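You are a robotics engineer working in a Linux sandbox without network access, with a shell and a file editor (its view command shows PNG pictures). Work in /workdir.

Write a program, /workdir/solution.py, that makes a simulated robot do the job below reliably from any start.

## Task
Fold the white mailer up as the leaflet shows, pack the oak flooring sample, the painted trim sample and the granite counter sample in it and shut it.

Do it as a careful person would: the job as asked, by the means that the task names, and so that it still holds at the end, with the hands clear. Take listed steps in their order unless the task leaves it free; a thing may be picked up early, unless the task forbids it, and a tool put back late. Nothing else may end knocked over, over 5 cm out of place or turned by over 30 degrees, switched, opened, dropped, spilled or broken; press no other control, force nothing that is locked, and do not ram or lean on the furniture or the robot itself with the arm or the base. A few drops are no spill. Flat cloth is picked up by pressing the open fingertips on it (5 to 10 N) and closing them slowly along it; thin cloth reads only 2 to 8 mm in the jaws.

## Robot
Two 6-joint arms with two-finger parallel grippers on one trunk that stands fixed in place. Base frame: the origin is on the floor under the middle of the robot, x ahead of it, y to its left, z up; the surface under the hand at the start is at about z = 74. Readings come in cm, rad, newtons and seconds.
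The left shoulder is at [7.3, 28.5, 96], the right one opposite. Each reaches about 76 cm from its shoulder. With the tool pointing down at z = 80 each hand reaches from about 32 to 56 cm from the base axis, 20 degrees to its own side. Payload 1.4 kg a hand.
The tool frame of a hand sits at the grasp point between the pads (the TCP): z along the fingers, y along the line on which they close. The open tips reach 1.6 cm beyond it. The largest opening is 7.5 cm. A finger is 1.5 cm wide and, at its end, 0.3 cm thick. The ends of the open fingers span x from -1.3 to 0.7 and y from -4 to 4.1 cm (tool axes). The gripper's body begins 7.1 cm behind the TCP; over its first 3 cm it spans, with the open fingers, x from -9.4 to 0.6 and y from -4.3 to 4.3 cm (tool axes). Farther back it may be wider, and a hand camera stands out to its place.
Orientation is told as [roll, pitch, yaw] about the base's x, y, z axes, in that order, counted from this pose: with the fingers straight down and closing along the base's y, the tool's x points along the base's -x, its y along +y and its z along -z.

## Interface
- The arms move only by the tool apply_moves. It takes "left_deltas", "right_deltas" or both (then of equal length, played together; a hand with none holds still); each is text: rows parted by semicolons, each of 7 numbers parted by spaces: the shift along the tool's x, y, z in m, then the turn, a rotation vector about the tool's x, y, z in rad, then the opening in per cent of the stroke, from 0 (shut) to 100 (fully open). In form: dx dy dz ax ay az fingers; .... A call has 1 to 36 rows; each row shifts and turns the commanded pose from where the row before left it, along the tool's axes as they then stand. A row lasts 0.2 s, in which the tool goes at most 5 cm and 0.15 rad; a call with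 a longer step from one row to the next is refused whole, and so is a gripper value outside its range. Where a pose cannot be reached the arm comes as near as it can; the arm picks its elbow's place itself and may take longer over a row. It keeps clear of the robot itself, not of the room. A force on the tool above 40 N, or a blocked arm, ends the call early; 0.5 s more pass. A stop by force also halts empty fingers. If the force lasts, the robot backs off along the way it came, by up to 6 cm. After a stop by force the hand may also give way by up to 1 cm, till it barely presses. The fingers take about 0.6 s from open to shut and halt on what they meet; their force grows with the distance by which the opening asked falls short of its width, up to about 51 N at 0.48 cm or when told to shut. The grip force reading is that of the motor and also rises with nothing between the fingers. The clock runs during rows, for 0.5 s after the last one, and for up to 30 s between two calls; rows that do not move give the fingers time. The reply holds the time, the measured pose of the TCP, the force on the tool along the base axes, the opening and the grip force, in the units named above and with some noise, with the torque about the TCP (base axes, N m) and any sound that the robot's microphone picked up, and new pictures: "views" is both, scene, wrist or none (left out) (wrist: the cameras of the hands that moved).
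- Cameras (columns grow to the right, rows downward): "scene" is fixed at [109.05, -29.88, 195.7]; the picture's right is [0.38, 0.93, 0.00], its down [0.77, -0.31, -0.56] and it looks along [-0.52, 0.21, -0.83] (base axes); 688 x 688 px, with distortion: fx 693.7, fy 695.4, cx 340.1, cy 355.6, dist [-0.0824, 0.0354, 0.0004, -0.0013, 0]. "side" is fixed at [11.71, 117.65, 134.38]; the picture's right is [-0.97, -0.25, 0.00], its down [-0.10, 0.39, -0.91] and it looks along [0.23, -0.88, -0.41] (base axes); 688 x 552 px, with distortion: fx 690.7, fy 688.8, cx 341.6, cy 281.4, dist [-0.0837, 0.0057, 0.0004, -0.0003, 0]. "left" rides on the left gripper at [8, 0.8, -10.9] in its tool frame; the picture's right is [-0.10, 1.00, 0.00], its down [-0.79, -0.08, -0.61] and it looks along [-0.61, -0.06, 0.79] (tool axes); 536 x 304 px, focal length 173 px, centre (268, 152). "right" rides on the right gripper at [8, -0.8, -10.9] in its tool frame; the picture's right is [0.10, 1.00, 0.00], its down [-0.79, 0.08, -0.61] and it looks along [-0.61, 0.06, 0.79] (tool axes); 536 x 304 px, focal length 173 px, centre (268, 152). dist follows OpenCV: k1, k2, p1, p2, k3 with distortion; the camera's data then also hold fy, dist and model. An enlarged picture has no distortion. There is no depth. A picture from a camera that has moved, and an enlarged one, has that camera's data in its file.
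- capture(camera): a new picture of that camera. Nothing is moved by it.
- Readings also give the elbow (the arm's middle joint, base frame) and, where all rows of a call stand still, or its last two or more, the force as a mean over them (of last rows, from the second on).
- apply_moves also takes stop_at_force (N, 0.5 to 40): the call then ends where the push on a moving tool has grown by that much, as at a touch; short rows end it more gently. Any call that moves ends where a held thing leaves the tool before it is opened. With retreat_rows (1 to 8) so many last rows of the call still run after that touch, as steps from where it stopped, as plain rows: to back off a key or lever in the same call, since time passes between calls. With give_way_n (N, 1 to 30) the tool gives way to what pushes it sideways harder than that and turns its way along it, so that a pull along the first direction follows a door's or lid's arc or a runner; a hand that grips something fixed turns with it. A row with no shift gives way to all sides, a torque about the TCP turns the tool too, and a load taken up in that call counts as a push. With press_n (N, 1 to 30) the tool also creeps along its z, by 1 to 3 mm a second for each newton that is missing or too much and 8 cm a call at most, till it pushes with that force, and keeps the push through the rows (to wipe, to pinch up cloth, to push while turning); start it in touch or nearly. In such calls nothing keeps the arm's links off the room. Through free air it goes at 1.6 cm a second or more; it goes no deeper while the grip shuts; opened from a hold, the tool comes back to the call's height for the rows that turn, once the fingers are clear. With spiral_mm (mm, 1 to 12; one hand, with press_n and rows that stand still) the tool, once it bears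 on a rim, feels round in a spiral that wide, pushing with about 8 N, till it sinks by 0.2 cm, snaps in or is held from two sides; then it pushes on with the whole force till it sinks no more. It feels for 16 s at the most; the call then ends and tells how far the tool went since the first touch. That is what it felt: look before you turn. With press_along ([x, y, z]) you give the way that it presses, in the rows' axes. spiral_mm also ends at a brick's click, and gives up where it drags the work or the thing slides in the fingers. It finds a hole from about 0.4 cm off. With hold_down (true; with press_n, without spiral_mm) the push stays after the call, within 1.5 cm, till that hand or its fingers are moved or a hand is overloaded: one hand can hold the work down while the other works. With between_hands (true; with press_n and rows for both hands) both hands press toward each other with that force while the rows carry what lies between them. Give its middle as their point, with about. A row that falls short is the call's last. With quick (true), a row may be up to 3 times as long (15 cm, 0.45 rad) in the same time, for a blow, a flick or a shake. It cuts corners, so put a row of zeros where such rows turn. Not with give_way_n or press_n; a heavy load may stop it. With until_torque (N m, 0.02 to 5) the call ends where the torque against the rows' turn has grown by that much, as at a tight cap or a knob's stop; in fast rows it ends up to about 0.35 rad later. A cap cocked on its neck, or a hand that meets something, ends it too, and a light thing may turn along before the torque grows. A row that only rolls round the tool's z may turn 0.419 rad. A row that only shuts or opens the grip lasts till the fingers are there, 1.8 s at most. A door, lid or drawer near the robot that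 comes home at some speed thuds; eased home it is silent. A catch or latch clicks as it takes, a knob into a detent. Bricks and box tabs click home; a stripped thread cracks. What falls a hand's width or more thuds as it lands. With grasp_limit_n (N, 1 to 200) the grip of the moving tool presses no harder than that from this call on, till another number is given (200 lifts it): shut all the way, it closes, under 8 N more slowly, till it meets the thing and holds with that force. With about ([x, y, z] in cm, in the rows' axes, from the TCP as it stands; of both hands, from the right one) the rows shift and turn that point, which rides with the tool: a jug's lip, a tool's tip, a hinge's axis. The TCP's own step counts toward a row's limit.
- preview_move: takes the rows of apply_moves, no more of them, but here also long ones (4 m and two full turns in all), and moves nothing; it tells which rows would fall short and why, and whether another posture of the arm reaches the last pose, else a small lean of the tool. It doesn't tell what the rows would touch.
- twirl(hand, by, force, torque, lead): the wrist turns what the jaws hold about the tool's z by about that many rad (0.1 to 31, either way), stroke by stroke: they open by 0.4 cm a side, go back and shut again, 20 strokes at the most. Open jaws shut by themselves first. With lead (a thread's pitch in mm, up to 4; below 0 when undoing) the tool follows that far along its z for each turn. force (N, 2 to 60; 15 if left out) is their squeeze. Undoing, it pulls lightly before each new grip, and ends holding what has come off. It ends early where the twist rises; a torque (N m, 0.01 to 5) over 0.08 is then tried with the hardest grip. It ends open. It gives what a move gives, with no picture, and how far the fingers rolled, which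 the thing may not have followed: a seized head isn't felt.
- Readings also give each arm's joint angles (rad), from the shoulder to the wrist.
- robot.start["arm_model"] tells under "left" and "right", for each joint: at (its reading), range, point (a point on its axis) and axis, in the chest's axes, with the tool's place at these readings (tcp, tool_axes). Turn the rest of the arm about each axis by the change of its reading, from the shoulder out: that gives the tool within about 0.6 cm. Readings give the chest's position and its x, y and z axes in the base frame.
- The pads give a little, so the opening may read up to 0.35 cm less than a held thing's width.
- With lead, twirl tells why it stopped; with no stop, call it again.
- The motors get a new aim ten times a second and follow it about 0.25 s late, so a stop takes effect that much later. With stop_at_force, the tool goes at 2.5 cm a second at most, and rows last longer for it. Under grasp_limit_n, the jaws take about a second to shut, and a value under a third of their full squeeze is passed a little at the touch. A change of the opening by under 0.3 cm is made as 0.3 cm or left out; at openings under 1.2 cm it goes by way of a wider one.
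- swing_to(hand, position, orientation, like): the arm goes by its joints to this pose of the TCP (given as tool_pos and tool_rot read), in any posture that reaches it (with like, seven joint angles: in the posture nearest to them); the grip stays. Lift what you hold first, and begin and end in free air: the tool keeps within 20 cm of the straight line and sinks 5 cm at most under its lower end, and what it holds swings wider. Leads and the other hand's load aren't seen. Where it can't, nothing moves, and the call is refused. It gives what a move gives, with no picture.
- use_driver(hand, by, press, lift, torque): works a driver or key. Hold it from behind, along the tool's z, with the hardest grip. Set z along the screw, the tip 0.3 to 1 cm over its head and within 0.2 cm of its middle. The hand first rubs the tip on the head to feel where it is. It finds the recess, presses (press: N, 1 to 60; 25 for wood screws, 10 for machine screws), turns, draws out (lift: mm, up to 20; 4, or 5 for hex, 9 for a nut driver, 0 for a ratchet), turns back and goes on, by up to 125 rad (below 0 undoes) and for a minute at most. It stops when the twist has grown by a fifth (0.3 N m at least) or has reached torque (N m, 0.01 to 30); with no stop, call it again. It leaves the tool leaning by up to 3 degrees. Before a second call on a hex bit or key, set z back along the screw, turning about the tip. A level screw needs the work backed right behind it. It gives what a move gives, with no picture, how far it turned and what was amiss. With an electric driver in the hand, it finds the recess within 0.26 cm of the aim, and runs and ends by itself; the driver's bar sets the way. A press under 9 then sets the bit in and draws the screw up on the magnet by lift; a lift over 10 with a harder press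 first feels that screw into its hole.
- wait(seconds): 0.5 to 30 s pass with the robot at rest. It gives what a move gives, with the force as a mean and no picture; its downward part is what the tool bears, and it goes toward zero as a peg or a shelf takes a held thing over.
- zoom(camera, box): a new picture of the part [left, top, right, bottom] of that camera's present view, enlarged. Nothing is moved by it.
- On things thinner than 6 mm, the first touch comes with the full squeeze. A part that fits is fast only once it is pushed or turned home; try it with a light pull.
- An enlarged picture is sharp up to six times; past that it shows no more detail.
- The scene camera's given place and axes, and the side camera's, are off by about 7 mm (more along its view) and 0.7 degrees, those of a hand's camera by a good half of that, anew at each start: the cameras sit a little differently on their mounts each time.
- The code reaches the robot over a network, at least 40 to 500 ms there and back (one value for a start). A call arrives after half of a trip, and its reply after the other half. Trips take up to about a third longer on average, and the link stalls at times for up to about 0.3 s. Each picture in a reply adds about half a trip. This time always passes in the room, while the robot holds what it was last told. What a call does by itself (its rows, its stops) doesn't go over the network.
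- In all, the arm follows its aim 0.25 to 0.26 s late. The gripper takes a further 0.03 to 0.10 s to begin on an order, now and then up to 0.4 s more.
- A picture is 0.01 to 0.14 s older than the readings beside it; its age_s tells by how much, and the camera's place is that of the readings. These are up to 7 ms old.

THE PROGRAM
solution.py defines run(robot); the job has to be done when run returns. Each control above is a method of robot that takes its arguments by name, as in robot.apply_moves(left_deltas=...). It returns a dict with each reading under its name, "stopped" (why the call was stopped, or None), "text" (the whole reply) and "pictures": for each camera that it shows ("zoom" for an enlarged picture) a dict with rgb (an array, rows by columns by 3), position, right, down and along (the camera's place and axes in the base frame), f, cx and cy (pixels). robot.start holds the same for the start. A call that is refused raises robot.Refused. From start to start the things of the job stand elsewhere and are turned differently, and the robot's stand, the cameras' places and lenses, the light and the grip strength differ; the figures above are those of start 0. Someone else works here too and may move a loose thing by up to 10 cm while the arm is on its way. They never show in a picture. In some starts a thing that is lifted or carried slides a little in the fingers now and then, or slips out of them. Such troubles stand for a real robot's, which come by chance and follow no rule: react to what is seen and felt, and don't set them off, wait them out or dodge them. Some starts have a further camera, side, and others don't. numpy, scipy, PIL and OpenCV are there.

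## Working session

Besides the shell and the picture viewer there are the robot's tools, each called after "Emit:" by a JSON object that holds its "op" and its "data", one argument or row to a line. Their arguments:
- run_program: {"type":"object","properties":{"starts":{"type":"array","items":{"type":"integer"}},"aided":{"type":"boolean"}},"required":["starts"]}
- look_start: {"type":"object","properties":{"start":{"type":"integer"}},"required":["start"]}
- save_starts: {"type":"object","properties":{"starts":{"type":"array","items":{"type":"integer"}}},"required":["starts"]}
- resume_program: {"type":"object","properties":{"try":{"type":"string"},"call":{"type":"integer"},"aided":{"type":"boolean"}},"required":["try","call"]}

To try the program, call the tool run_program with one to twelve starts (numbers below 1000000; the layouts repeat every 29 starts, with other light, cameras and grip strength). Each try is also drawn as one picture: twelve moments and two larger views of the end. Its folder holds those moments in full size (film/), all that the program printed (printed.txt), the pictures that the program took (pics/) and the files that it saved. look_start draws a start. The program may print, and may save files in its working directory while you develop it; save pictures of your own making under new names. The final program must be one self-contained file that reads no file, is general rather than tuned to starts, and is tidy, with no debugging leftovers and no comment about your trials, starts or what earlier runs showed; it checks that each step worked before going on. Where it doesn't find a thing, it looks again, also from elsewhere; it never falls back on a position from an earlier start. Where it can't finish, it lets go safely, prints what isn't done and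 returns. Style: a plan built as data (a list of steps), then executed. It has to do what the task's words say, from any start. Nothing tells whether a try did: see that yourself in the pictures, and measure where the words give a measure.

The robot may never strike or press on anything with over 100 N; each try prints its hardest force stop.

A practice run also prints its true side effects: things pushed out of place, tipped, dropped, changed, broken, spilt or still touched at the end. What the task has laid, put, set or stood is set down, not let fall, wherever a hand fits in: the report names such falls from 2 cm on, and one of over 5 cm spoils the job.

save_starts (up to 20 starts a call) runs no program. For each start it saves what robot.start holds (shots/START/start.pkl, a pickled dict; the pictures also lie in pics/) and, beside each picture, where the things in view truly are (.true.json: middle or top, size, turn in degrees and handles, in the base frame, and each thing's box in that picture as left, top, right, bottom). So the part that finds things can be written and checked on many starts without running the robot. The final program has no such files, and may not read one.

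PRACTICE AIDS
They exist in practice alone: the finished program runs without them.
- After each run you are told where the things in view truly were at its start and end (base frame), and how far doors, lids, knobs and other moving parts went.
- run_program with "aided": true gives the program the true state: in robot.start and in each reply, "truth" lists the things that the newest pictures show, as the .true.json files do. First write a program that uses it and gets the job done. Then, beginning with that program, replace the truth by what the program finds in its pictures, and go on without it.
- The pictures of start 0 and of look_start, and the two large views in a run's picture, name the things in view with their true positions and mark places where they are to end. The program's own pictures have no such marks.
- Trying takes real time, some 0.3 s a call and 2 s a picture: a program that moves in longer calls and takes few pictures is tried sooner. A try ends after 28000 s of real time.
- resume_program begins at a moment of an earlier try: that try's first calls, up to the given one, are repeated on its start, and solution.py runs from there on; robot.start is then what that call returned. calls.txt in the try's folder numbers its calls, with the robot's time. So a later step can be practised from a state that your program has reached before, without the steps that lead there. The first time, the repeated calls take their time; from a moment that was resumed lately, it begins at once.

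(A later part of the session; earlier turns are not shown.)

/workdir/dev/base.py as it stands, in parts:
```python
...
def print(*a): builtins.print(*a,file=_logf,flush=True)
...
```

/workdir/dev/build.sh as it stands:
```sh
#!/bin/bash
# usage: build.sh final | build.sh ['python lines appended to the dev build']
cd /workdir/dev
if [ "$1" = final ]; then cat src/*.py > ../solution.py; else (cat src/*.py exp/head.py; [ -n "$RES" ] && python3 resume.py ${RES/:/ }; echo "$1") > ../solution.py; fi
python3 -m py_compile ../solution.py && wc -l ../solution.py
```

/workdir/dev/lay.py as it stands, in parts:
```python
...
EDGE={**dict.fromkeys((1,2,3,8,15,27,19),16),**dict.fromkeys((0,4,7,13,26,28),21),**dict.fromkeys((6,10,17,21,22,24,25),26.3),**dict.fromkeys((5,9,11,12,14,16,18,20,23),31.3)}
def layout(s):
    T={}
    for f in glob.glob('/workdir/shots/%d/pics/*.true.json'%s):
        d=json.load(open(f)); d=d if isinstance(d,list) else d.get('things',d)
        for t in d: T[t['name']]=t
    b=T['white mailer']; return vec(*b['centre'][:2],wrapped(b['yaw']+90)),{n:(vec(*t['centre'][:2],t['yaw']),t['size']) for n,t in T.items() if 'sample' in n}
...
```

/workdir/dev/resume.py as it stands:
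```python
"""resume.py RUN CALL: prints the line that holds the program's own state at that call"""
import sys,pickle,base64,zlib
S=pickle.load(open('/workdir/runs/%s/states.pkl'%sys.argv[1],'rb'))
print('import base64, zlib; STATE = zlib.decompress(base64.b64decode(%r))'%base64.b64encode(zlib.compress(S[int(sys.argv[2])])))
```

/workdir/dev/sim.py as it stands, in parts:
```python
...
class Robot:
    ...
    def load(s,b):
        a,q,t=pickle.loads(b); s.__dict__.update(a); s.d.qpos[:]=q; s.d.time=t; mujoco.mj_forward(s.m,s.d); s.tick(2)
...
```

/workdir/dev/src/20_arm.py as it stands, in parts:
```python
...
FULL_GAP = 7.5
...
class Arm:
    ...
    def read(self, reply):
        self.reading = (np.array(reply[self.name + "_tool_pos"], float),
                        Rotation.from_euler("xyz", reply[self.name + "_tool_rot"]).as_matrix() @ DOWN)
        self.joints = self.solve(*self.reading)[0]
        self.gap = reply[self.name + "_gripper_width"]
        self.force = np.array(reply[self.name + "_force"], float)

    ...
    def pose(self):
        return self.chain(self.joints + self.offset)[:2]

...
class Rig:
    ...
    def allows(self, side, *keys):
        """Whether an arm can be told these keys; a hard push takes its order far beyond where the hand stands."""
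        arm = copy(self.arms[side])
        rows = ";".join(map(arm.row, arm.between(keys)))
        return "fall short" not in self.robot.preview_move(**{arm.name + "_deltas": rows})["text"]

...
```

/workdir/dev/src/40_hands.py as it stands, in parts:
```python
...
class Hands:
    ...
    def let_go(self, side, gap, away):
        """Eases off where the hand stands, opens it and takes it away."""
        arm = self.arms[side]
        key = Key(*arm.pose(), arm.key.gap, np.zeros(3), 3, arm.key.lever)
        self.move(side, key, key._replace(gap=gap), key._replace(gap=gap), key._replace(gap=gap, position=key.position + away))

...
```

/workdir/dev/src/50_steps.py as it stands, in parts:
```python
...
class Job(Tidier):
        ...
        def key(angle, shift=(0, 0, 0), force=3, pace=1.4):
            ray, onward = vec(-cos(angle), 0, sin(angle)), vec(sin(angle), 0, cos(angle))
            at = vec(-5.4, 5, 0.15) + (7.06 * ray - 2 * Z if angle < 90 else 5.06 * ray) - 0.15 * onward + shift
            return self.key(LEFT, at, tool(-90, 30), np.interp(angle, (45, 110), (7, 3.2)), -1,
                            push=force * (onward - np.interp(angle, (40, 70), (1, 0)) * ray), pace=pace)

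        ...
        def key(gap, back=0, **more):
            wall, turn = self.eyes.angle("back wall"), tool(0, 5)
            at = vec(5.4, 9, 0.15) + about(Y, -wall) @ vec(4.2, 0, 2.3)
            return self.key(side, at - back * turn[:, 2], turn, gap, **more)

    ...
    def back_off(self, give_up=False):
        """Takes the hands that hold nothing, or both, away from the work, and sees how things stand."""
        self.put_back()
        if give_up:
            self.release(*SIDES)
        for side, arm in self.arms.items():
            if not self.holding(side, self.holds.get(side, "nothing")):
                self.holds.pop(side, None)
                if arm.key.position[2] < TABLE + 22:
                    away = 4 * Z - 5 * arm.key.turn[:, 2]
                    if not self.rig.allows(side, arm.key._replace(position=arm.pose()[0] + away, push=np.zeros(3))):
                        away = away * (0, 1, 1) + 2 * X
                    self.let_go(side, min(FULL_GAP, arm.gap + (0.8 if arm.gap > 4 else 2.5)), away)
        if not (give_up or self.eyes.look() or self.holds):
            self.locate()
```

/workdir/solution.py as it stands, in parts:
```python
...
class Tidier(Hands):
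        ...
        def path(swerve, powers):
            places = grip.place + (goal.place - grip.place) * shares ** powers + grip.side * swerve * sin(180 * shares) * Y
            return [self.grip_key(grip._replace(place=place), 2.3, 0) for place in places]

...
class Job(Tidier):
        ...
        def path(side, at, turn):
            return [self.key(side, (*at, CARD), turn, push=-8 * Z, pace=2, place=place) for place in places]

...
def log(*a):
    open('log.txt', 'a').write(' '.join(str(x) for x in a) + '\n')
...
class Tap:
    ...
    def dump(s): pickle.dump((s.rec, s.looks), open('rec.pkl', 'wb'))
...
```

```bash
cd /workdir; grep -E "TROUBLE|     call|LOST|NONE|tilt" runs/061_start*/log.txt | grep -v "click, click$\|in reach$\|left the tool\|would fall short" | cut -c10-220
```

```text
start172/log.txt:  TROUBLE the granite counter sample is not in the jaws @ make_room>shift>grasp>check_load call 13 | l tip [-1.4  9.5 23.7] gap 7.49 F [-0.7  0.4 -0.9] | r tip [15.4 23.3  0.7] gap 0.00 F [-1.7 
start173/log.txt:  TROUBLE a wing stands out too far @ fold_wings>square_wings call 349 | l tip [-1.1 17.  21.1] gap 6.00 F [3.  2.2 0.6] | r tip [-0.7 16.9 21.3] gap 6.00 F [-4.1  2.7 -2.3]
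start174/log.txt:  TROUBLE the ear stays down @ fold_back_ear call 47 | l tip [10.8  5.6 14.8] gap 5.51 F [-1.4  1.7  1. ] | r tip [4.  6.1 0.5] gap 0.00 F [ 1.5 -2.7 23.3]
start174/log.txt:     call 49 left hand out of reach, approached as far as the arm can: row 4 (row 4: joint 4 at its end (1 is at the shoulder); short by 2.6 cm and 0.035 rad)
start174/log.txt:     call 51 left hand out of reach, approached as far as the arm can: row 4 (row 4: joint 4 at its end (1 is at the shoulder); short by 1.1 cm and 0.017 rad)
start179/log.txt:  TROUBLE the box has been moved @ pack>lay_in call 244 | l tip [-12.7  32.7  16.1] gap 7.50 F [ 0.3 -0.8 -1.8] | r tip [20.  34.5  6.1] gap 7.47 F [-0.8  0.   0.9]
```

```bash
cd /workdir; awk '/fold the wings/{f=1} f' runs/061_start173/log.txt | cut -c1-200; grep -n -B4 -A8 "ear stays down" runs/061_start174/log.txt | cut -c1-220; ls shots/ | tr '\n' ' '; ls shots/19 shots/19/pics
```

```text
== fold the wings call 321 t495
  L59 c325 t499 reach<pinch_wing q0.87 [38.5  0.6 -4.5] d [0.  0.6 0.5]
  L60 c336 t517 fold_wings q0.85 [38.3  0.5 -2.7] d [0.  0.6 1.3] lw=85(100) rw=92(104)
  L61 c340 t521 square_wings<fold_wings q0.79 [38.4  0.5 -2.7] d [0.1 0.6 1.3] rw=104(104)
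  L62 c344 t526 square_wings<fold_wings q0.81 [38.4  0.5 -2.6] d [0.1 0.6 1.4] rw=97(95)
  L63 c348 t532 square_wings<fold_wings q0.80 [38.4  0.5 -2.6] d [0.1 0.6 1.4]
  TROUBLE a wing stands out too far @ fold_wings>square_wings call 349 | l tip [-1.1 17.  21.1] gap 6.00 F [3.  2.2 0.6] | r tip [-0.7 16.9 21.3] gap 6.00 F [-4.1  2.7 -2.3]
     call 350 every row is in reach
     call 352 every row is in reach
  L64 c356 t540 back_off q0.88 [38.4  0.5 -2.6] d [0.1 0.6 1.4]
== fold the wings attempt 1 call 356 t540
  L65 c360 t544 reach<pinch_wing q0.84 [38.4  0.5 -2.4] d [0.1 0.6 1.6]
  L66 c370 t558 reach<pinch_wing q0.78 [38.7  0.8 -5.3] d [0.1 0.6 1.7] rw=173(172)
  L67 c381 t576 fold_wings q0.88 [38.8  0.7 -3.6] d [0.1 0.6 1.4] lw=102(103) rw=87(104)
  L68 c385 t580 square_wings<fold_wings q0.85 [38.9  0.7 -3.5] d [0.2 0.6 1.5] rw=104(104)
  L69 c389 t585 square_wings<fold_wings q0.84 [38.9  0.8 -3.5] d [0.2 0.7 1.5]
  L70 c393 t590 square_wings<fold_wings q0.86 [38.8  0.7 -3.6] d [0.1 0.6 1.4] lw=95(95) rw=97(95)
  L71 c397 t596 square_wings<fold_wings q0.87 [38.8  0.7 -3.5] d [0.1 0.6 1.5]
== shut the lid call 398 t600
  L72 c402 t603 reach<lower_lid q0.80 [38.8  0.7 -3.5] d [0.1 0.6 1.5] rwt=73(89)
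  L73 c407 t608 lower_lid<shut_lid q0.77 [38.3  0.8 -0.9] d [0.  0.7 1.1] lid=21(20) tuck=112(123)
     call 408 stopped in row 5 (left hand): the held thing left the tool; the commanded pose is now the measured one
  L74 c412 t613 lower_lid<shut_lid q0.75 [37.2  0.9 -1.7] d [0.1 0.7 1.3] lid=43(39) tuck=112(136)
     call 413 stopped in row 5 (left hand): the held thing left the tool; the commanded pose is now the measured one
  L75 c417 t618 lower_lid<shut_lid q0.66 [36.8  0.8 -4.3] d [0.1 0.6 0.7] lid=60(66) tuck=125(130)
  L76 c424 t640 shut_lid q0.83 [36.8  0.8 -3.8] d [0.2 0.6 1.2] lid=90 tuck=85
END t640 calls 424
17-  L7 c37 t41 slide_blank<lay_out_blank q0.97 [36.5 -8.9  1.2] d [ 0.9 -0.   0.2]
18-== crease the left back ear call 37 t41
19-  L8 c41 t45 reach<arrive q0.96 [36.6 -8.9  1.1] d [ 1.  -0.   0.1]
20-  L9 c47 t57 fold_back_ear q0.96 [36.5 -8.8  1.1] d [0.9 0.1 0.1] lbe=7(7)
21:  TROUBLE the ear stays down @ fold_back_ear call 47 | l tip [10.8  5.6 14.8] gap 5.51 F [-1.4  1.7  1. ] | r tip [4.  6.1 0.5] gap 0.00 F [ 1.5 -2.7 23.3]
22-     call 48 left hand would fall short: row 2 (row 2: joint 4 at its end (1 is at the shoulder); short by 1.5 cm and 0.017 rad; no clear posture reaches the last pose from here; it does with the tool turned by [-
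23-     call 49 left hand out of reach, approached as far as the arm can: row 4 (row 4: joint 4 at its end (1 is at the shoulder); short by 2.6 cm and 0.035 rad)
24-     call 50 left hand would fall short: row 1 (row 1: joint 4 at its end (1 is at the shoulder); short by 1.2 cm and 0.017 rad; no clear posture reaches the last pose from here; it does with the tool turned by [-
25-     call 51 left hand out of reach, approached as far as the arm can: row 4 (row 4: joint 4 at its end (1 is at the shoulder); short by 1.1 cm and 0.017 rad)
26-     call 52 every row is in reach
27-     call 54 every row is in reach
28-  L10 c58 t66 back_off q0.96 [36.5 -9.2  1.2] d [0.9 0.  0.2]
29-== crease the left back ear attempt 3 call 58 t66
0 1 10 106 11 12 13 135 14 15 16 164 17 18 19 2 20 21 22 23 24 25 26 27 28 29 3 30 4 48 5 6 7 77 8 9 shots/19:
pics
start.pkl

shots/19/pics:
000_left.json
000_left.png
000_left.true.json
000_right.json
000_right.png
000_right.true.json
000_scene.json
000_scene.png
000_scene.true.json
000_side.json
000_side.png
000_side.true.json
```

```bash
cd /workdir/dev; python3 - <<'EOF'
p='src/50_steps.py'; s=open(p).read()
old='''                    away = 4 * Z - 5 * arm.key.turn[:, 2]
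                    if not self.rig.allows(side, arm.key._replace(position=arm.pose()[0] + away, push=np.zeros(3))):
                        away = away * (0, 1, 1) + 2 * X
                    self.let_go(side, min(FULL_GAP, arm.gap + (0.8 if arm.gap > 4 else 2.5)), away)
'''
new='''                    back, free = 4 * Z - 5 * arm.key.turn[:, 2], arm.key._replace(push=np.zeros(3))
                    ways = (away for away in (back, back * (0, 1, 1) + 2 * X, back / 2)
                            if self.rig.allows(side, free._replace(position=arm.pose()[0] + away)))
                    self.let_go(side, min(FULL_GAP, arm.gap + (0.8 if arm.gap > 4 else 2.5)), next(ways, np.zeros(3)))
'''
assert old in s; s=s.replace(old,new); open(p,'w').write(s)
EOF
python3 - <<'EOF'
import json
for t in json.load(open('/workdir/shots/19/pics/000_scene.true.json')):
    if 'wall' in t['name'] or 'ear' in t['name']: continue
    print({k:v for k,v in t.items() if k!='box'})
EOF
ls /workdir/runs | grep -E "start(19|106)$"
```

```text
043_start19
045_start106Traceback (most recent call last):
  File "<stdin>", line 3, in <module>
TypeError: string indices must be integers, not 'str'
```

View /workdir/shots/19/pics/000_scene.png

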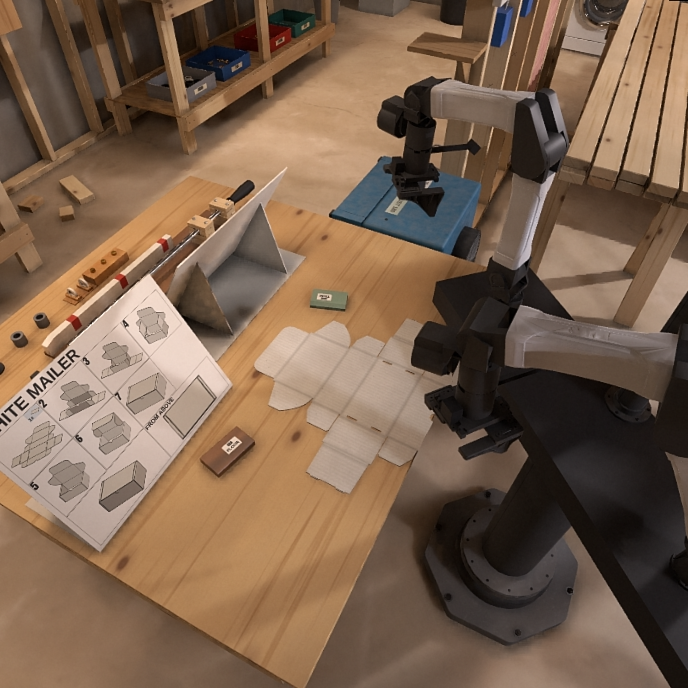

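View /workdir/shots/19/pics/000_side.png

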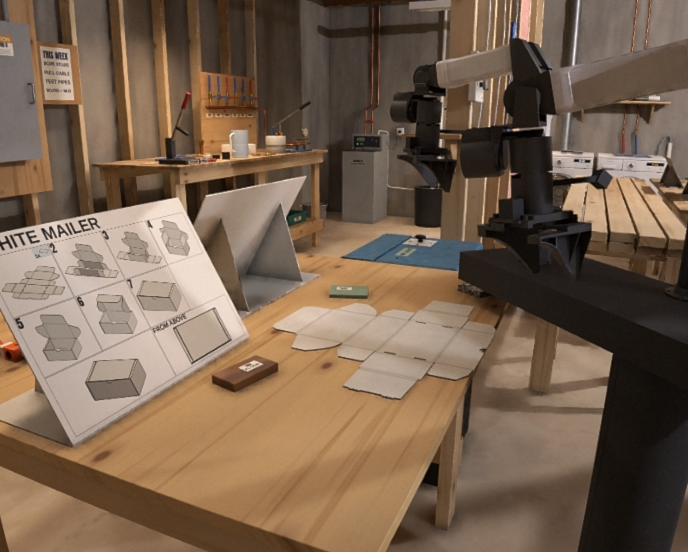

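```bash
cd /workdir/dev; cat pre.py; python3 - <<'EOF'
import json
d=json.load(open('/workdir/shots/19/pics/000_scene.true.json'))
print(type(d), list(d)[:5])
for t in d.get('things',[]):
    if 'wall' in t['name'] or 'ear' in t['name']: continue
    print({k:v for k,v in t.items() if k!='box'})
EOF
cat ../runs/045_start106/log.txt | head -20 | cut -c1-200
```

```text
"""pre-flight: runs the built solution.py on the stand-in with a layout. usage: [N=lines] [FILM=s] pre.py START"""
import sys,os,pickle,time; sys.path.insert(0,'/workdir/dev'); import sim, numpy as np, lay
s=int(sys.argv[1]); d='/tmp/pre%d'%s; os.makedirs(d,exist_ok=True); os.chdir(d); os.system('rm -f %s/*'%d)
p,S=lay.layout(s); r=sim.Robot(box=p,samples={n:q for n,(q,_) in S.items()},edge=lay.EDGE[s],crease=1.3,pics=True,err=1.,seed=s)
r.every=float(os.environ.get('FILM',0)); t=time.time()
g={'__name__':'sol'}; exec(open('/workdir/solution.py').read(),g); g['run'](r)
os.system('cut -c1-190 log.txt | tail -%s'%os.environ.get('N','12')); print(r.near,'%.0fs'%(time.time()-t)); print({k:(round(v),r.when[k]) for k,v in r.hits.items() if v>1 and not any(w in k[0] for w in('pad','blade'))})
if r.film: r.sheet(cols=6,size=320,film=r.film[::1+len(r.film)//37])
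<class 'dict'> ['time_s', 'things']
{'name': 'white mailer', 'centre': [36.2, -24.5, 74.1], 'size': [18.6, 10.8, 0.3], 'yaw': -137.0, 'tilt': 0, 'foot_top_z': [74.0, 74.3]}
{'name': 'oak flooring sample', 'centre': [70.8, -20.5, 74.8], 'size': [10.0, 5.4, 1.6], 'yaw': -148.0, 'tilt': 0, 'foot_top_z': [74.0, 75.6]}
{'name': 'white mailer inside', 'top': [36.5, -24.8, 74.3], 'size': [14.2, 8.1], 'yaw': -137.0}
{'name': 'painted trim sample', 'centre': [38.5, -55.9, 74.8], 'size': [9.0, 5.4, 1.6], 'yaw': -26.0, 'tilt': 0, 'foot_top_z': [74.0, 75.6]}
{'name': 'granite counter sample', 'centre': [8.7, -46.8, 74.8], 'size': [7.6, 5.0, 1.6], 'yaw': -77.0, 'tilt': 0, 'foot_top_z': [74.0, 75.6]}
{'name': 'white mailer right lid wing', 'centre': [40.3, -44.9, 74.1], 'handles': [[39.0, -47.5, 74.1]], 'moves': 'turns', 'axis': [-0.68, 0.73, 0.0], 'pivot': [42.2, -43.0, 74.1], 'now': 0.0, 'shut_open': [90.0, 0.0]}
== find the mailer and the samples call 0 t0
  L0 c4 t4 survey<locate q0.84 [ 36. -24. -46.] d [-0.2  0.5  1. ] riw=49(0)
  L1 c8 t10 survey<locate q0.84 [ 35.8 -24.2 -45.6] d [-0.4  0.3  1.4]
     find oak f [ 70.3 -19.3  30. ] d [-0.5  1.2 -2. ]
     find paint [ 38.7 -55.  156. ] d [0.2 0.9 2. ]
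     find grani NONE d [-8.7 46.8 77. ]
  L2 c12 t16 survey<locate q0.79 [ 35.8 -23.9 -46. ] d [-0.4  0.6  1. ]
     find oak f [ 70.1 -19.3  29.2] d [-0.7  1.2 -2.8]
     find paint [ 38.7 -55.  156. ] d [0.2 0.9 2. ]
     find grani NONE d [-8.7 46.8 77. ]
  L3 c16 t21 survey<locate q0.79 [ 35.8 -23.9 -45.9] d [-0.4  0.6  1.1]
     find oak f [ 70.1 -19.3  29.2] d [-0.7  1.2 -2.8]
     find paint [ 38.7 -55.  156. ] d [0.2 0.9 2. ]
     find grani NONE d [-8.7 46.8 77. ]
  L4 c20 t28 survey<locate q0.83 [ 35.9 -23.9 -45.8] d [-0.3  0.6  1.2]
     find oak f [ 70.1 -19.3  29.2] d [-0.7  1.2 -2.8]
     find paint [ 38.7 -55.  156. ] d [0.2 0.9 2. ]
     find grani NONE d [-8.7 46.8 77. ]
  TROUBLE no sight of the granite counter sample @ choose_places>locate call 20 | l tip [-32.8  32.1  26.6] gap 7.50 F [ 0.1 -0.3 -0.1] | r tip [-1.7 -1.1 26.2] gap 7.50 F [ 0.6 -0.1 -1.1]
  L5 c23 t28 back_off q0.82 [ 35.9 -23.9 -45.9] d [-0.3  0.6  1.1]
```

```bash
cd /workdir/dev; cat > keys.py <<'EOF'
"""records every key in the box frame on the stand-in"""
import sys,os,pickle; sys.path.insert(0,'/workdir/dev'); import sim, numpy as np, lay
s=int(sys.argv[1]); d='/tmp/keys%d'%s; os.makedirs(d,exist_ok=True); os.chdir(d); os.system('rm -f %s/*'%d)
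p,S=lay.layout(s); r=sim.Robot(box=p,samples={n:q for n,(q,_) in S.items()},edge=lay.EDGE[s],crease=1.3,pics=True,err=1.,seed=s); r.every=0
g={'__name__':'sol'}; exec(open('/workdir/solution.py').read(),g)
K=[]; mv=g['Rig'].move
def move(self,paths,*a,**k):
    f=sys._getframe(1); names=[]; job=None
    while f:
        if isinstance(f.f_locals.get('self'),g['Hands']): names.append(f.f_code.co_name); job=f.f_locals['self']
        f=f.f_back
    for side,keys in paths.items():
        keys=list(keys)
        K.append((names,side,job.eyes.place,[tuple(x) for x in (keys[-1:] if names[0]=='travel' else keys)]))
    return mv(self,paths,*a,**k)
g['Rig'].move=move
g['run'](r); pickle.dump(K,open('/workdir/dev/keys.pkl','wb'))
os.system('grep -E "^==|TROUBLE" log.txt | cut -c1-150')
EOF
./build.sh "TRIES=1"; GAP=1 python3 keys.py 17; cat lay.py | head -30
```

```text
2001 ../solution.py
== find the mailer and the samples call 0 t0
== make room for the folding call 8 t7
== lay out the blank call 8 t7
== crease the left back ear call 16 t16
== crease the left inner wall call 34 t42
== crease the right back ear call 43 t55
== crease the right inner wall call 61 t80
== stand the front wall up call 70 t93
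== fold the right front ear in call 101 t145
== fold the left front ear in call 110 t160
== raise the back wall call 124 t177
== roll the left side over and lock it call 149 t206
== roll the right side over and lock it call 177 t236
== stand the box free call 202 t268
== pack the oak flooring sample call 211 t276
== pack the painted trim sample call 227 t301
== pack the granite counter sample call 245 t334
== fold the tuck call 261 t362
== fold the wings call 296 t407
== shut the lid call 332 t450
  TROUBLE the lid springs up @ shut_lid call 356 | l tip [-10.   37.3  15.9] gap 7.50 F [ 1.  -0.7 -3.4] | r tip [-10.1  36.7  15.9] gap 7.50 F [ 1.  
== let go call 356 t484
Could not shut the lid: the lid springs up. Not done: shut the lid.
"""layout facts + clearance of blank poses"""
import json,glob,sys,numpy as np,cv2
exec(open('/workdir/dev/src/10_model.py').read())
EDGE={**dict.fromkeys((1,2,3,8,15,27,19),16),**dict.fromkeys((0,4,7,13,26,28),21),**dict.fromkeys((6,10,17,21,22,24,25),26.3),**dict.fromkeys((5,9,11,12,14,16,18,20,23),31.3)}
def layout(s):
    T={}
    for f in glob.glob('/workdir/shots/%d/pics/*.true.json'%s):
        d=json.load(open(f)); d=d if isinstance(d,list) else d.get('things',d)
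        for t in d: T[t['name']]=t
    b=T['white mailer']; return vec(*b['centre'][:2],wrapped(b['yaw']+90)),{n:(vec(*t['centre'][:2],t['yaw']),t['size']) for n,t in T.items() if 'sample' in n}
def put(p,pts): return np.asarray(pts)[:,:2]@about(Z,p[2])[:2,:2].T+p[:2]
def rect(size): return np.array([(a*size[0]/2,b*size[1]/2) for a,b in((1,1),(-1,1),(-1,-1),(1,-1))])
def clear(p,S):
    out={}
    for n,(q,size) in S.items():
        r=put(q,rect(size)); pts=np.vstack([np.linspace(a,b,8) for a,b in zip(r,np.roll(r,1,0))])
        out[n[:3]]=round(min(-cv2.pointPolygonTest(put(p,P.outline).astype('f4'),tuple(x),True) for P in PANELS.values() for x in pts),1)
    return out
if __name__=='__main__':
    for s,goal in eval(sys.argv[1]):
        p,S=layout(s); C=[clear(q,S) for q in np.linspace(p,vec(*goal),8)]
        print(s,EDGE[s],p,goal,{k:min(c[k] for c in C) for k in C[0]},C[-1])
```

```bash
cd /workdir/dev; ls; wc -l src/*; cat build.sh
```

```text
A.txt
B.txt
C.txt
a.py
b.py
base.py
blank.py
build.sh
bw.py
c.py
calib.py
calls.py
cl.py
coll.py
coll2.py
coll3.py
coll4.py
coll5.py
coll6.py
d1.py
dr.py
e.py
edges.py
exp
fithand.py
fitk.py
fm.py
fs.py
fs2.py
fs3.py
fs4.py
fs5.py
ft.py
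full.py
hk.py
hp.py
hs.py
ir.py
keys.pkl
keys.py
kin.py
l14.py
lay.py
ld.py
lg.sh
lv.py
mont.py
nd.py
oh.py
pk.py
pre.py
r1.py
rectall.py
rectbase.py
rest.py
resume.py
rf.py
rf2.py
rho.py
ro.py
sag.py
sag2.py
sc.py
sc2.py
sc3.py
seat.py
seat2.py
seat3.py
sim.py
sk.py
src
st
static.py
t.py
t87.py
t88.py
td.py
tk.py
told.py
top.py
ts.py
ts2.py
ts3.py
v.py
vlib.py
w.py
wide.py
wp.py
wr.py
   138 src/10_model.py
   204 src/20_arm.py
   229 src/25_view.py
   291 src/30_eyes.py
   211 src/40_hands.py
   280 src/45_samples.py
   523 src/50_steps.py
    47 src/60_plan.py
  1923 total
#!/bin/bash
# usage: build.sh final | build.sh ['python lines appended to the dev build']
cd /workdir/dev
if [ "$1" = final ]; then cat src/*.py > ../solution.py; else (cat src/*.py exp/head.py; [ -n "$RES" ] && python3 resume.py ${RES/:/ }; echo "$1") > ../solution.py; fi
python3 -m py_compile ../solution.py && wc -l ../solution.py
045 (87,89,91,100-108): 8/12; fails 87 pack fell short, 91 roll fell short, 108 no click, 106 layout19
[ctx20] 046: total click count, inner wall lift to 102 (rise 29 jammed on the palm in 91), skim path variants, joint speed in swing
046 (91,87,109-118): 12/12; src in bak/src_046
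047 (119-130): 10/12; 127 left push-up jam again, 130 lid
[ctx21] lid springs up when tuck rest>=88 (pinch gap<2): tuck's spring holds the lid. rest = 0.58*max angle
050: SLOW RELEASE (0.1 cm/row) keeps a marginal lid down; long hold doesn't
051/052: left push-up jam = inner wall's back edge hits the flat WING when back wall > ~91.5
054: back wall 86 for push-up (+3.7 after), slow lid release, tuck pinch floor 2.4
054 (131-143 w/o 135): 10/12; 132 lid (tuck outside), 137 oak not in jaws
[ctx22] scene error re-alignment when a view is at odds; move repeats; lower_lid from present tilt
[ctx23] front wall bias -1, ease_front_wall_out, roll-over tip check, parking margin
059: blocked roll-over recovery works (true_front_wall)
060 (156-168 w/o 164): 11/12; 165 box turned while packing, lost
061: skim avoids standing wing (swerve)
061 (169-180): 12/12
```

```bash
cd /workdir/dev; cat src/60_plan*; cat src/45_samples*
```

```text
# ---------------------------------------------------------------- the plan

Step = namedtuple("Step", "what action arguments tries", defaults=[(), 4])

PLAN = [
    Step("find the mailer and the samples", Job.choose_places, tries=2),
    Step("make room for the folding", Job.make_room, tries=6),
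    Step("lay out the blank", Job.lay_out_blank, (1,)),
    Step("crease the left back ear", Job.fold_back_ear, (LEFT,), 8),
    Step("crease the left inner wall", Job.lift_inner_wall, (LEFT,), 8),
    Step("crease the right back ear", Job.fold_back_ear, (RIGHT,), 8),
    Step("crease the right inner wall", Job.lift_inner_wall, (RIGHT,), 8),
    Step("stand the front wall up", Job.stand_front_wall, tries=6),
    Step("fold the right front ear in", Job.fold_front_ear, (RIGHT,)),
    Step("fold the left front ear in", Job.fold_front_ear, (LEFT,)),
    Step("raise the back wall", Job.raise_back_wall),
    Step("roll the left side over and lock it", Job.lock_side, (LEFT,)),
    Step("roll the right side over and lock it", Job.lock_side, (RIGHT,)),
    Step("stand the box free", Job.place_box, (1,)),
    *(Step("pack the " + name, Job.pack, (name,), 6) for name in SAMPLES),
    Step("fold the tuck", Job.fold_tuck),
    Step("fold the wings", Job.fold_wings),
    Step("shut the lid", Job.shut_lid),
]


def perform(job, step, troubles):
    """Tries a step till its check holds; gives what was last amiss, or None."""
    for job.attempt in range(step.tries):
        try:
            if job.attempt:
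                job.back_off()
            return step.action(job, *step.arguments)
        except troubles as trouble:
            amiss = str(trouble)
    return amiss


def run(robot):
    job, troubles = Job(robot), (Trouble, robot.Refused)
    for number, step in enumerate(PLAN):
        amiss = perform(job, step, troubles)
        if amiss:
            perform(job, Step("let go", Job.back_off, (True,), 2), troubles)
            print("Could not %s: %s. Not done: %s." % (step.what, amiss, "; ".join(left.what for left in PLAN[number:])))
            return
    print("The mailer is folded, packed and shut.")
# ---------------------------------------------------------------- room to work in, and the samples

Grip = namedtuple("Grip", "side place lean bank", defaults=[0])
Grip.__doc__ = """A hand across a sample; the place is that of a mailer whose floor the sample would lie on, lengthwise.

The hand leans along the sample, and banks away from the lid.
"""
PACKING_LEANS, ALL_LEANS = (25, 32, 40), (12, 0, 25, 32, 40, -8, -16, -25)
# The fingers' turns for hooking a sample, by lean and roll, and how much worse than the others each one bites.
HOOKS = [(tool(0, lean) @ about(Z, roll), drawback) for lean, roll, drawback in (
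    (20, 0, 0), (32, 0, 0), (40, 0, 0), (47, 0, 0), (-10, 60, 0), (-30, 60, 0), (50, 30, 1), (52, 70, 3.5))]


def rim_points(name, place):
    """Points round a sample at a place."""
    outline = placed(sample_outline(name), place)
    return np.vstack(np.linspace(outline, np.roll(outline, 1, 0), 5, endpoint=False))


def cells_at(cells, points):
    rows, columns = (np.clip(np.round((points[..., n] - GRID[0, 0, n]) / CELL), 0, cells.shape[n] - 1).astype(int) for n in (0, 1))
    return cells[rows, columns]


def room_in(cells):
    """For each cell, the distance to the nearest one that is not free; below 0 within those."""
    inside, outside = (cv2.distanceTransform(np.uint8(part), cv2.DIST_L2, 5) for part in (cells, ~cells))
    return CELL * (inside - outside)


def way(start, end, count):
    """Places from one to another that keep a blank's far end back as long as they can."""
    places, shares = np.linspace(start, end, count), np.linspace(0, 1, count)
    places[:, 0] = start[0] + (end[0] - start[0]) * (shares ** 2 if end[0] > start[0] else 1 - (1 - shares) ** 2)
    return places


def strokes(name):
    """Straight pushes on a sample's sides, in its own frame: the fingertip's two ends, and the sample's places cm by cm."""
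    for turn, (depth, span) in zip((0, 90, 180, 270), [SAMPLES[name][:2], SAMPLES[name][1::-1]] * 2):
        for offset, veer, _ in corners(np.linspace(2 - span / 2, span / 2 - 2, 3), (-25, 0, 25), 0):
            point, start = placed([(-depth / 2, offset), (-depth / 2 - 1.6, offset)], (0, 0, turn))
            step, places = placed(X, (0, 0, turn + veer)), [np.zeros(3)]
            while len(places) < 8 and abs(places[-1][2] - veer) < 35:
                lever = vec(*(point - places[-1][:2]), 0)
                spin = cross(lever, (*step, 0)) / (np.hypot(depth, span) ** 2 / 13 + lever @ lever)
                point = point + step
                places.append(places[-1] + (*step, 0) - cross(spin, lever) + np.degrees(spin))
                if len(places) > 3:
                    yield (start, start + len(places) * step), np.array(places)


class Tidier(Hands):
    """Chooses where to work, and handles the samples."""

    def __init__(self, robot):
        super().__init__(robot)
        self.table = self.work = self.bench = None
        self.way_back, self.over_box = [], False

    def choose_places(self):
        """Finds the things, and a place for the folding where both arms reach well and the blank lies on bare table."""
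        def cost(place):
            return (np.maximum(0, 1 - cells_at(room, placed(rim, place))).sum() / 2
                    + abs(place[0] - 36.5) + abs(place[1]) / 2 + abs(place[2]) / 2)

        self.locate(*SAMPLES)
        self.table = self.eyes.free_table()
        room, rim = room_in(self.table), MARK_POINT[MARK_POINT[:, 0] > -7]
        self.work = min(corners(np.arange(34.5, 41.1, 0.5), np.arange(-14, 15), (-8, -4, 0, 4, 8)), key=cost)
        require(cells_at(room, placed(rim, self.work)).min() > -4, "the table has no room for the blank where both arms reach")
        self.bench = vec(max(38, self.work[0] + 1), self.work[1] / 2, 0)

    def needed_room(self):
        """The cells that the blank passes over, and those beside it that the hands need."""
        beside = vec((-13, 27), (11, 27), (11, -27), (-13, -27))
        return (footprint([placed(panel.outline, place) for panel in PANELS.values()
                           for place in (*way(self.eyes.place, self.work, 6), self.bench)], 1.5)
                | footprint([placed(beside, place) for place in (self.work, self.bench)])
                | (np.abs(GRID[..., 1] - self.bench[1]) < 20))

    def side_of(self, place):
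        return LEFT if place[1] > self.bench[1] else RIGHT

    def bare_table(self, name):
        """The cells that are free for a sample."""
        return self.table & ~footprint([self.eyes.outline(other) for other in self.eyes.samples if other != name], 1)

    def grip_key(self, grip, height, gap=FULL_GAP, **more):
        at = (grip.bank / 10, 0, 0.25 + 0.55 * abs(sin(grip.lean)) + 2.7 * sin(grip.bank) + height)
        return self.key(grip.side, at, about(Y, -grip.bank) @ tool(-90, grip.lean), gap, place=grip.place, **more)

    def standing_rims(self):
        rims = self.eyes.rims()
        return rims[rims[:, 2] > TABLE + 1.2]

    def ease_at(self, name, side, key):
        """The room that a hand has at a key by a sample, with the mailer and the other samples round it."""
        others = [np.c_[rim_points(other, place), np.full(20, TABLE + THICKNESS)]
                  for other, place in self.eyes.samples.items() if other != name]
        return min(self.ease(side, key, key._replace(position=key.position + 6 * Z)),
                   clearance(key, self.standing_rims()) - 1.5, *(clearance(key, points) - 0.4 for points in others))

    def best_grip(self, name, place, leans):
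        """The easiest grip on a sample at a place, with the first of the leans that leaves room enough; or None."""
        side = self.side_of(place)
        grips = [Grip(side, vec(*place[:2], wrapped(place[2] + turn - 90 * side) + 90 * side), lean)
                 for lean in leans for turn in (90, -90)]
        eases = [min(1, self.ease_at(name, side, self.grip_key(grip, 0))) for grip in grips]
        return grips[np.argmax(eases)] if max(eases) > 0 else None

    def parking(self, name, grip, keep_out):
        """The grip with which to put a sample down, near by, where it is out of the way and easy to pack."""
        arm, room = self.arms[grip.side], room_in(self.bare_table(name) & ~keep_out)
        places = corners(np.arange(28, 58, 1.5), grip.side * np.arange(22, 58, 1.5), np.arange(-30, 151, 30) * grip.side)
        rooms = np.array([cells_at(room, placed(rim_points(name, (0, 0, 90)), place)).min() for place in places])
        costs = (np.linalg.norm(places[:, :2] - grip.place[:2], axis=1) + np.abs(places[:, 2] - grip.place[2]) / 20
                 + 12 * np.maximum(0, 2.5 - rooms) + np.maximum(0, np.linalg.norm(places[:, :2] - arm.base[:2], axis=1) - 44))
        for place in places[np.argsort(costs)[:300]]:
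            goal, later = grip._replace(place=place), self.best_grip(name, place + (0, 0, 90), PACKING_LEANS[:1])
            if (later and self.ease_at(name, goal.side, self.grip_key(goal, 0)) > 0.3
                    and self.ease(later.side, self.grip_key(later, 0), self.grip_key(later, 6)) > 1.2):
                return goal
        raise Trouble("there is no room for the " + name)

    def find_sample(self, name, around=13):
        """Looks for a sample where it should be, or else all over the table; tells whether the first look found it."""
        self.eyes.look(name, around)
        found = self.eyes.find_again(name, around)
        if not found:
            self.locate(name)
        return found

    def travel_over_table(self, side, key):
        """Takes one hand to a key beside the mailer, round its standing parts."""
        if self.eyes.rims()[:, 2].max() > TABLE + 9:
            self.rest(10)
        self.travel({side: key}, 7)

    def approach(self, name, side, key):
        """Brings a hand to a key over a sample; tells whether that still lies where it was seen."""
        before = self.eyes.samples[name]
        self.travel_over_table(side, key)
        if not self.find_sample(name):
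            self.travel_over_table(side, key)
        return np.linalg.norm((self.eyes.samples[name] - before) * (1, 1, 0.125)) < 2.5

    def hover(self, name, *choices):
        """Brings a hand over a sample, with one of the first choice of leans that allows a grip; gives the grip or None."""
        def choose():
            return next(filter(None, (self.best_grip(name, self.eyes.samples[name], leans) for leans in choices)), None)

        for _ in range(4):
            grip, before = choose(), self.eyes.samples[name]
            if grip is None:
                return None
            if self.approach(name, grip.side, self.grip_key(grip, 6)):
                return grip._replace(place=grip.place + self.eyes.samples[name] - before)
        raise Trouble("the %s does not stay where it is seen" % name)

    def grasp(self, name, grip):
        self.move(grip.side, self.grip_key(grip, 3), self.grip_key(grip, 0, pace=1.2), *[self.grip_key(grip, 0, 0)] * 3, grasp_limit_n=60)
        self.check_load(name, grip.side)
        self.way_back = [(grip.side, self.arms[grip.side].key)]

    def check_load(self, name, side):
        require(abs(self.arms[side].gap - SAMPLES[name].width) < 0.7, "the %s is not in the jaws" % name)

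    def convey(self, name, side, *keys):
        self.move(side, *keys, carrying=True)
        self.check_load(name, side)
        self.way_back += [(side, key) for key in keys]

    def skim(self, grip, goal):
        """Keys that take a sample to above another place, just high enough to clear the others.

        Where the straight way brings the hand near the robot's beam or the mailer, it swerves, or turns late or early.
        """
        def path(swerve, powers):
            places = grip.place + (goal.place - grip.place) * shares ** powers + grip.side * swerve * sin(180 * shares) * Y
            return [self.grip_key(grip._replace(place=place), 2.3, 0) for place in places]

        def lack(keys):
            rooms = vec(*(min(self.ease(grip.side, key), clearance(key, standing) - 1.5) for key in keys))
            return np.square(np.maximum(0, 1.8 - rooms)).sum()

        shares, standing = np.linspace(0, 1, 3 + int(apart(grip.place, goal.place) / 3))[:, None], self.standing_rims()
        ways = [(swerve, powers) for swerve in (0, 4, 8) for powers in vec((1, 1, 1), (1, 1, 2.5), (0.4, 1, 1), (0.4, 1, 2), (1, 1, 0.45))]
        return [self.grip_key(grip, 2.3, 0, pace=1.2), *path(*min(ways, key=lambda way: way[0] / 8 + lack(path(*way))))]

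    def set_down(self, name, grip, height, gap):
        """Lowers the sample till it bears on what is at that height, and opens the jaws."""
        low = self.grip_key(grip, height, 0, pace=0.6)
        self.convey(name, grip.side, self.grip_key(grip, height + 1, 0, pace=1.8))
        for force in (3, 6):
            self.convey(name, grip.side, low, low._replace(push=-force * Z))
            rest = (self.arms[grip.side].pose()[0] - low.position)[2]
            if rest < 0.5:
                break
        require(height + rest < 4.8, "the %s does not go down" % name)
        self.way_back = []
        self.move(grip.side, *[self.grip_key(grip, height + max(0, rest), gap)] * 4)

    def put_back(self):
        """Takes a sample that is still in the jaws back to where it came from."""
        keys, self.way_back = self.way_back, []
        if keys and self.arms[keys[0][0]].gap > 4:
            self.move(keys[0][0], *(key._replace(pace=1.5) for _, key in keys[::-1]))
            self.over_box = False

    def hook_key(self, side, point, hook, height=0, **more):
        """The key with the fingertips at a point of the table, leaning on the line from the shoulder."""
        heading = np.degrees(np.arctan2(*(point - self.arms[side].base[:2])[::-1]))
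        return self.key(side, (0, 0, 0.4 + height), hook, place=(*point, heading), **more)

    def best_stroke(self, name, side):
        """The push within reach that takes a sample over bare table farthest toward where it is easily gripped."""
        def cost(start, path):
            places = [vec(*placed(on, place), place[2] + on[2]) for on in path[2:]]
            room = min(cells_at(rooms, placed(start, place)), *(cells_at(rooms, rim_points(name, on)).min() for on in places))
            away = places[-1][:2] - self.arms[side].base[:2]
            askew = abs(placed(Y, (0, 0, places[-1][2])) @ unit(away))
            return abs(np.linalg.norm(away) - 42) + 2 * askew + 2 * max(0, 0.5 - room)

        place = self.eyes.samples[name]
        rooms = room_in(self.bare_table(name) & ~footprint([placed(panel.outline, self.eyes.place) for panel in PANELS.values()]))
        pushes = [(cost(ends[0], path), ends, path[-1]) for ends, path in strokes(name)]
        choices = [(price + drawback, ends, hook, goal) for price, ends, goal in pushes for hook, drawback in HOOKS]
        for _, ends, hook, goal in sorted(choices, key=lambda choice: choice[0])[:len(choices) // 2]:
            keys = [self.hook_key(side, end, hook) for end in placed(ends, place)]
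            if self.ease(side, *keys) > -0.4 and min(self.ease_at(name, side, key) for key in keys) > -0.4:
                return ends, hook, goal
        raise Trouble("the %s is out of reach" % name)

    def nudge(self, name):
        """Hooks the shut fingers behind a sample that no grip reaches, and pushes it some way along the table."""
        def key(point, height=0, **more):
            return self.hook_key(side, point, hook, height, **more)

        def drawn_back(point):
            high = key(point, 2, gap=FULL_GAP)
            return high._replace(position=high.position - 8 * high.turn[:, 2])

        side = self.side_of(self.eyes.samples[name])
        ends, hook, goal = self.best_stroke(name, side)
        if self.approach(name, side, drawn_back(placed(ends[0], self.eyes.samples[name]))):
            place = self.eyes.samples[name]
            start, end = placed(ends, place)
            self.move(side, key(start, 3.5), key(start, pace=0.9),
                      *(key(point, push=-2.5 * Z, pace=0.9) for point in (start, start, start, end, end)),
                      key(end), key(end, 4), drawn_back(end))
            self.eyes.samples[name] = vec(*placed(goal, place), place[2] + goal[2])
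            self.find_sample(name)
            require(apart(self.eyes.samples[name], place) > 1.5, "the %s does not follow the fingers" % name)

    def shift(self, name, keep_out):
        """Brings a sample nearer, or parks it outside of some cells."""
        grip = self.hover(name, ALL_LEANS)
        if grip is None:
            return self.nudge(name)
        goal = self.parking(name, grip, keep_out)
        self.grasp(name, grip)
        self.convey(name, grip.side, *self.skim(grip, goal))
        self.set_down(name, goal, 0, FULL_GAP)
        self.move(grip.side, self.grip_key(goal, 6, pace=2))
        self.eyes.samples[name] = goal.place + (0, 0, 90)
        self.find_sample(name)

    def make_room(self):
        """Parks the samples that lie in the way, the nearest first, and those that would be hard to pack."""
        keep_out = self.needed_room()
        for _ in range(12):
            awkward = [name for name, place in self.eyes.samples.items()
                       if cells_at(keep_out, rim_points(name, place)).any() or not self.best_grip(name, place, PACKING_LEANS)]
            if not awkward:
                return
            self.shift(min(awkward, key=lambda name: self.eyes.samples[name][0]), keep_out)
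        raise Trouble("the %s is still in the way" % awkward[0])
```

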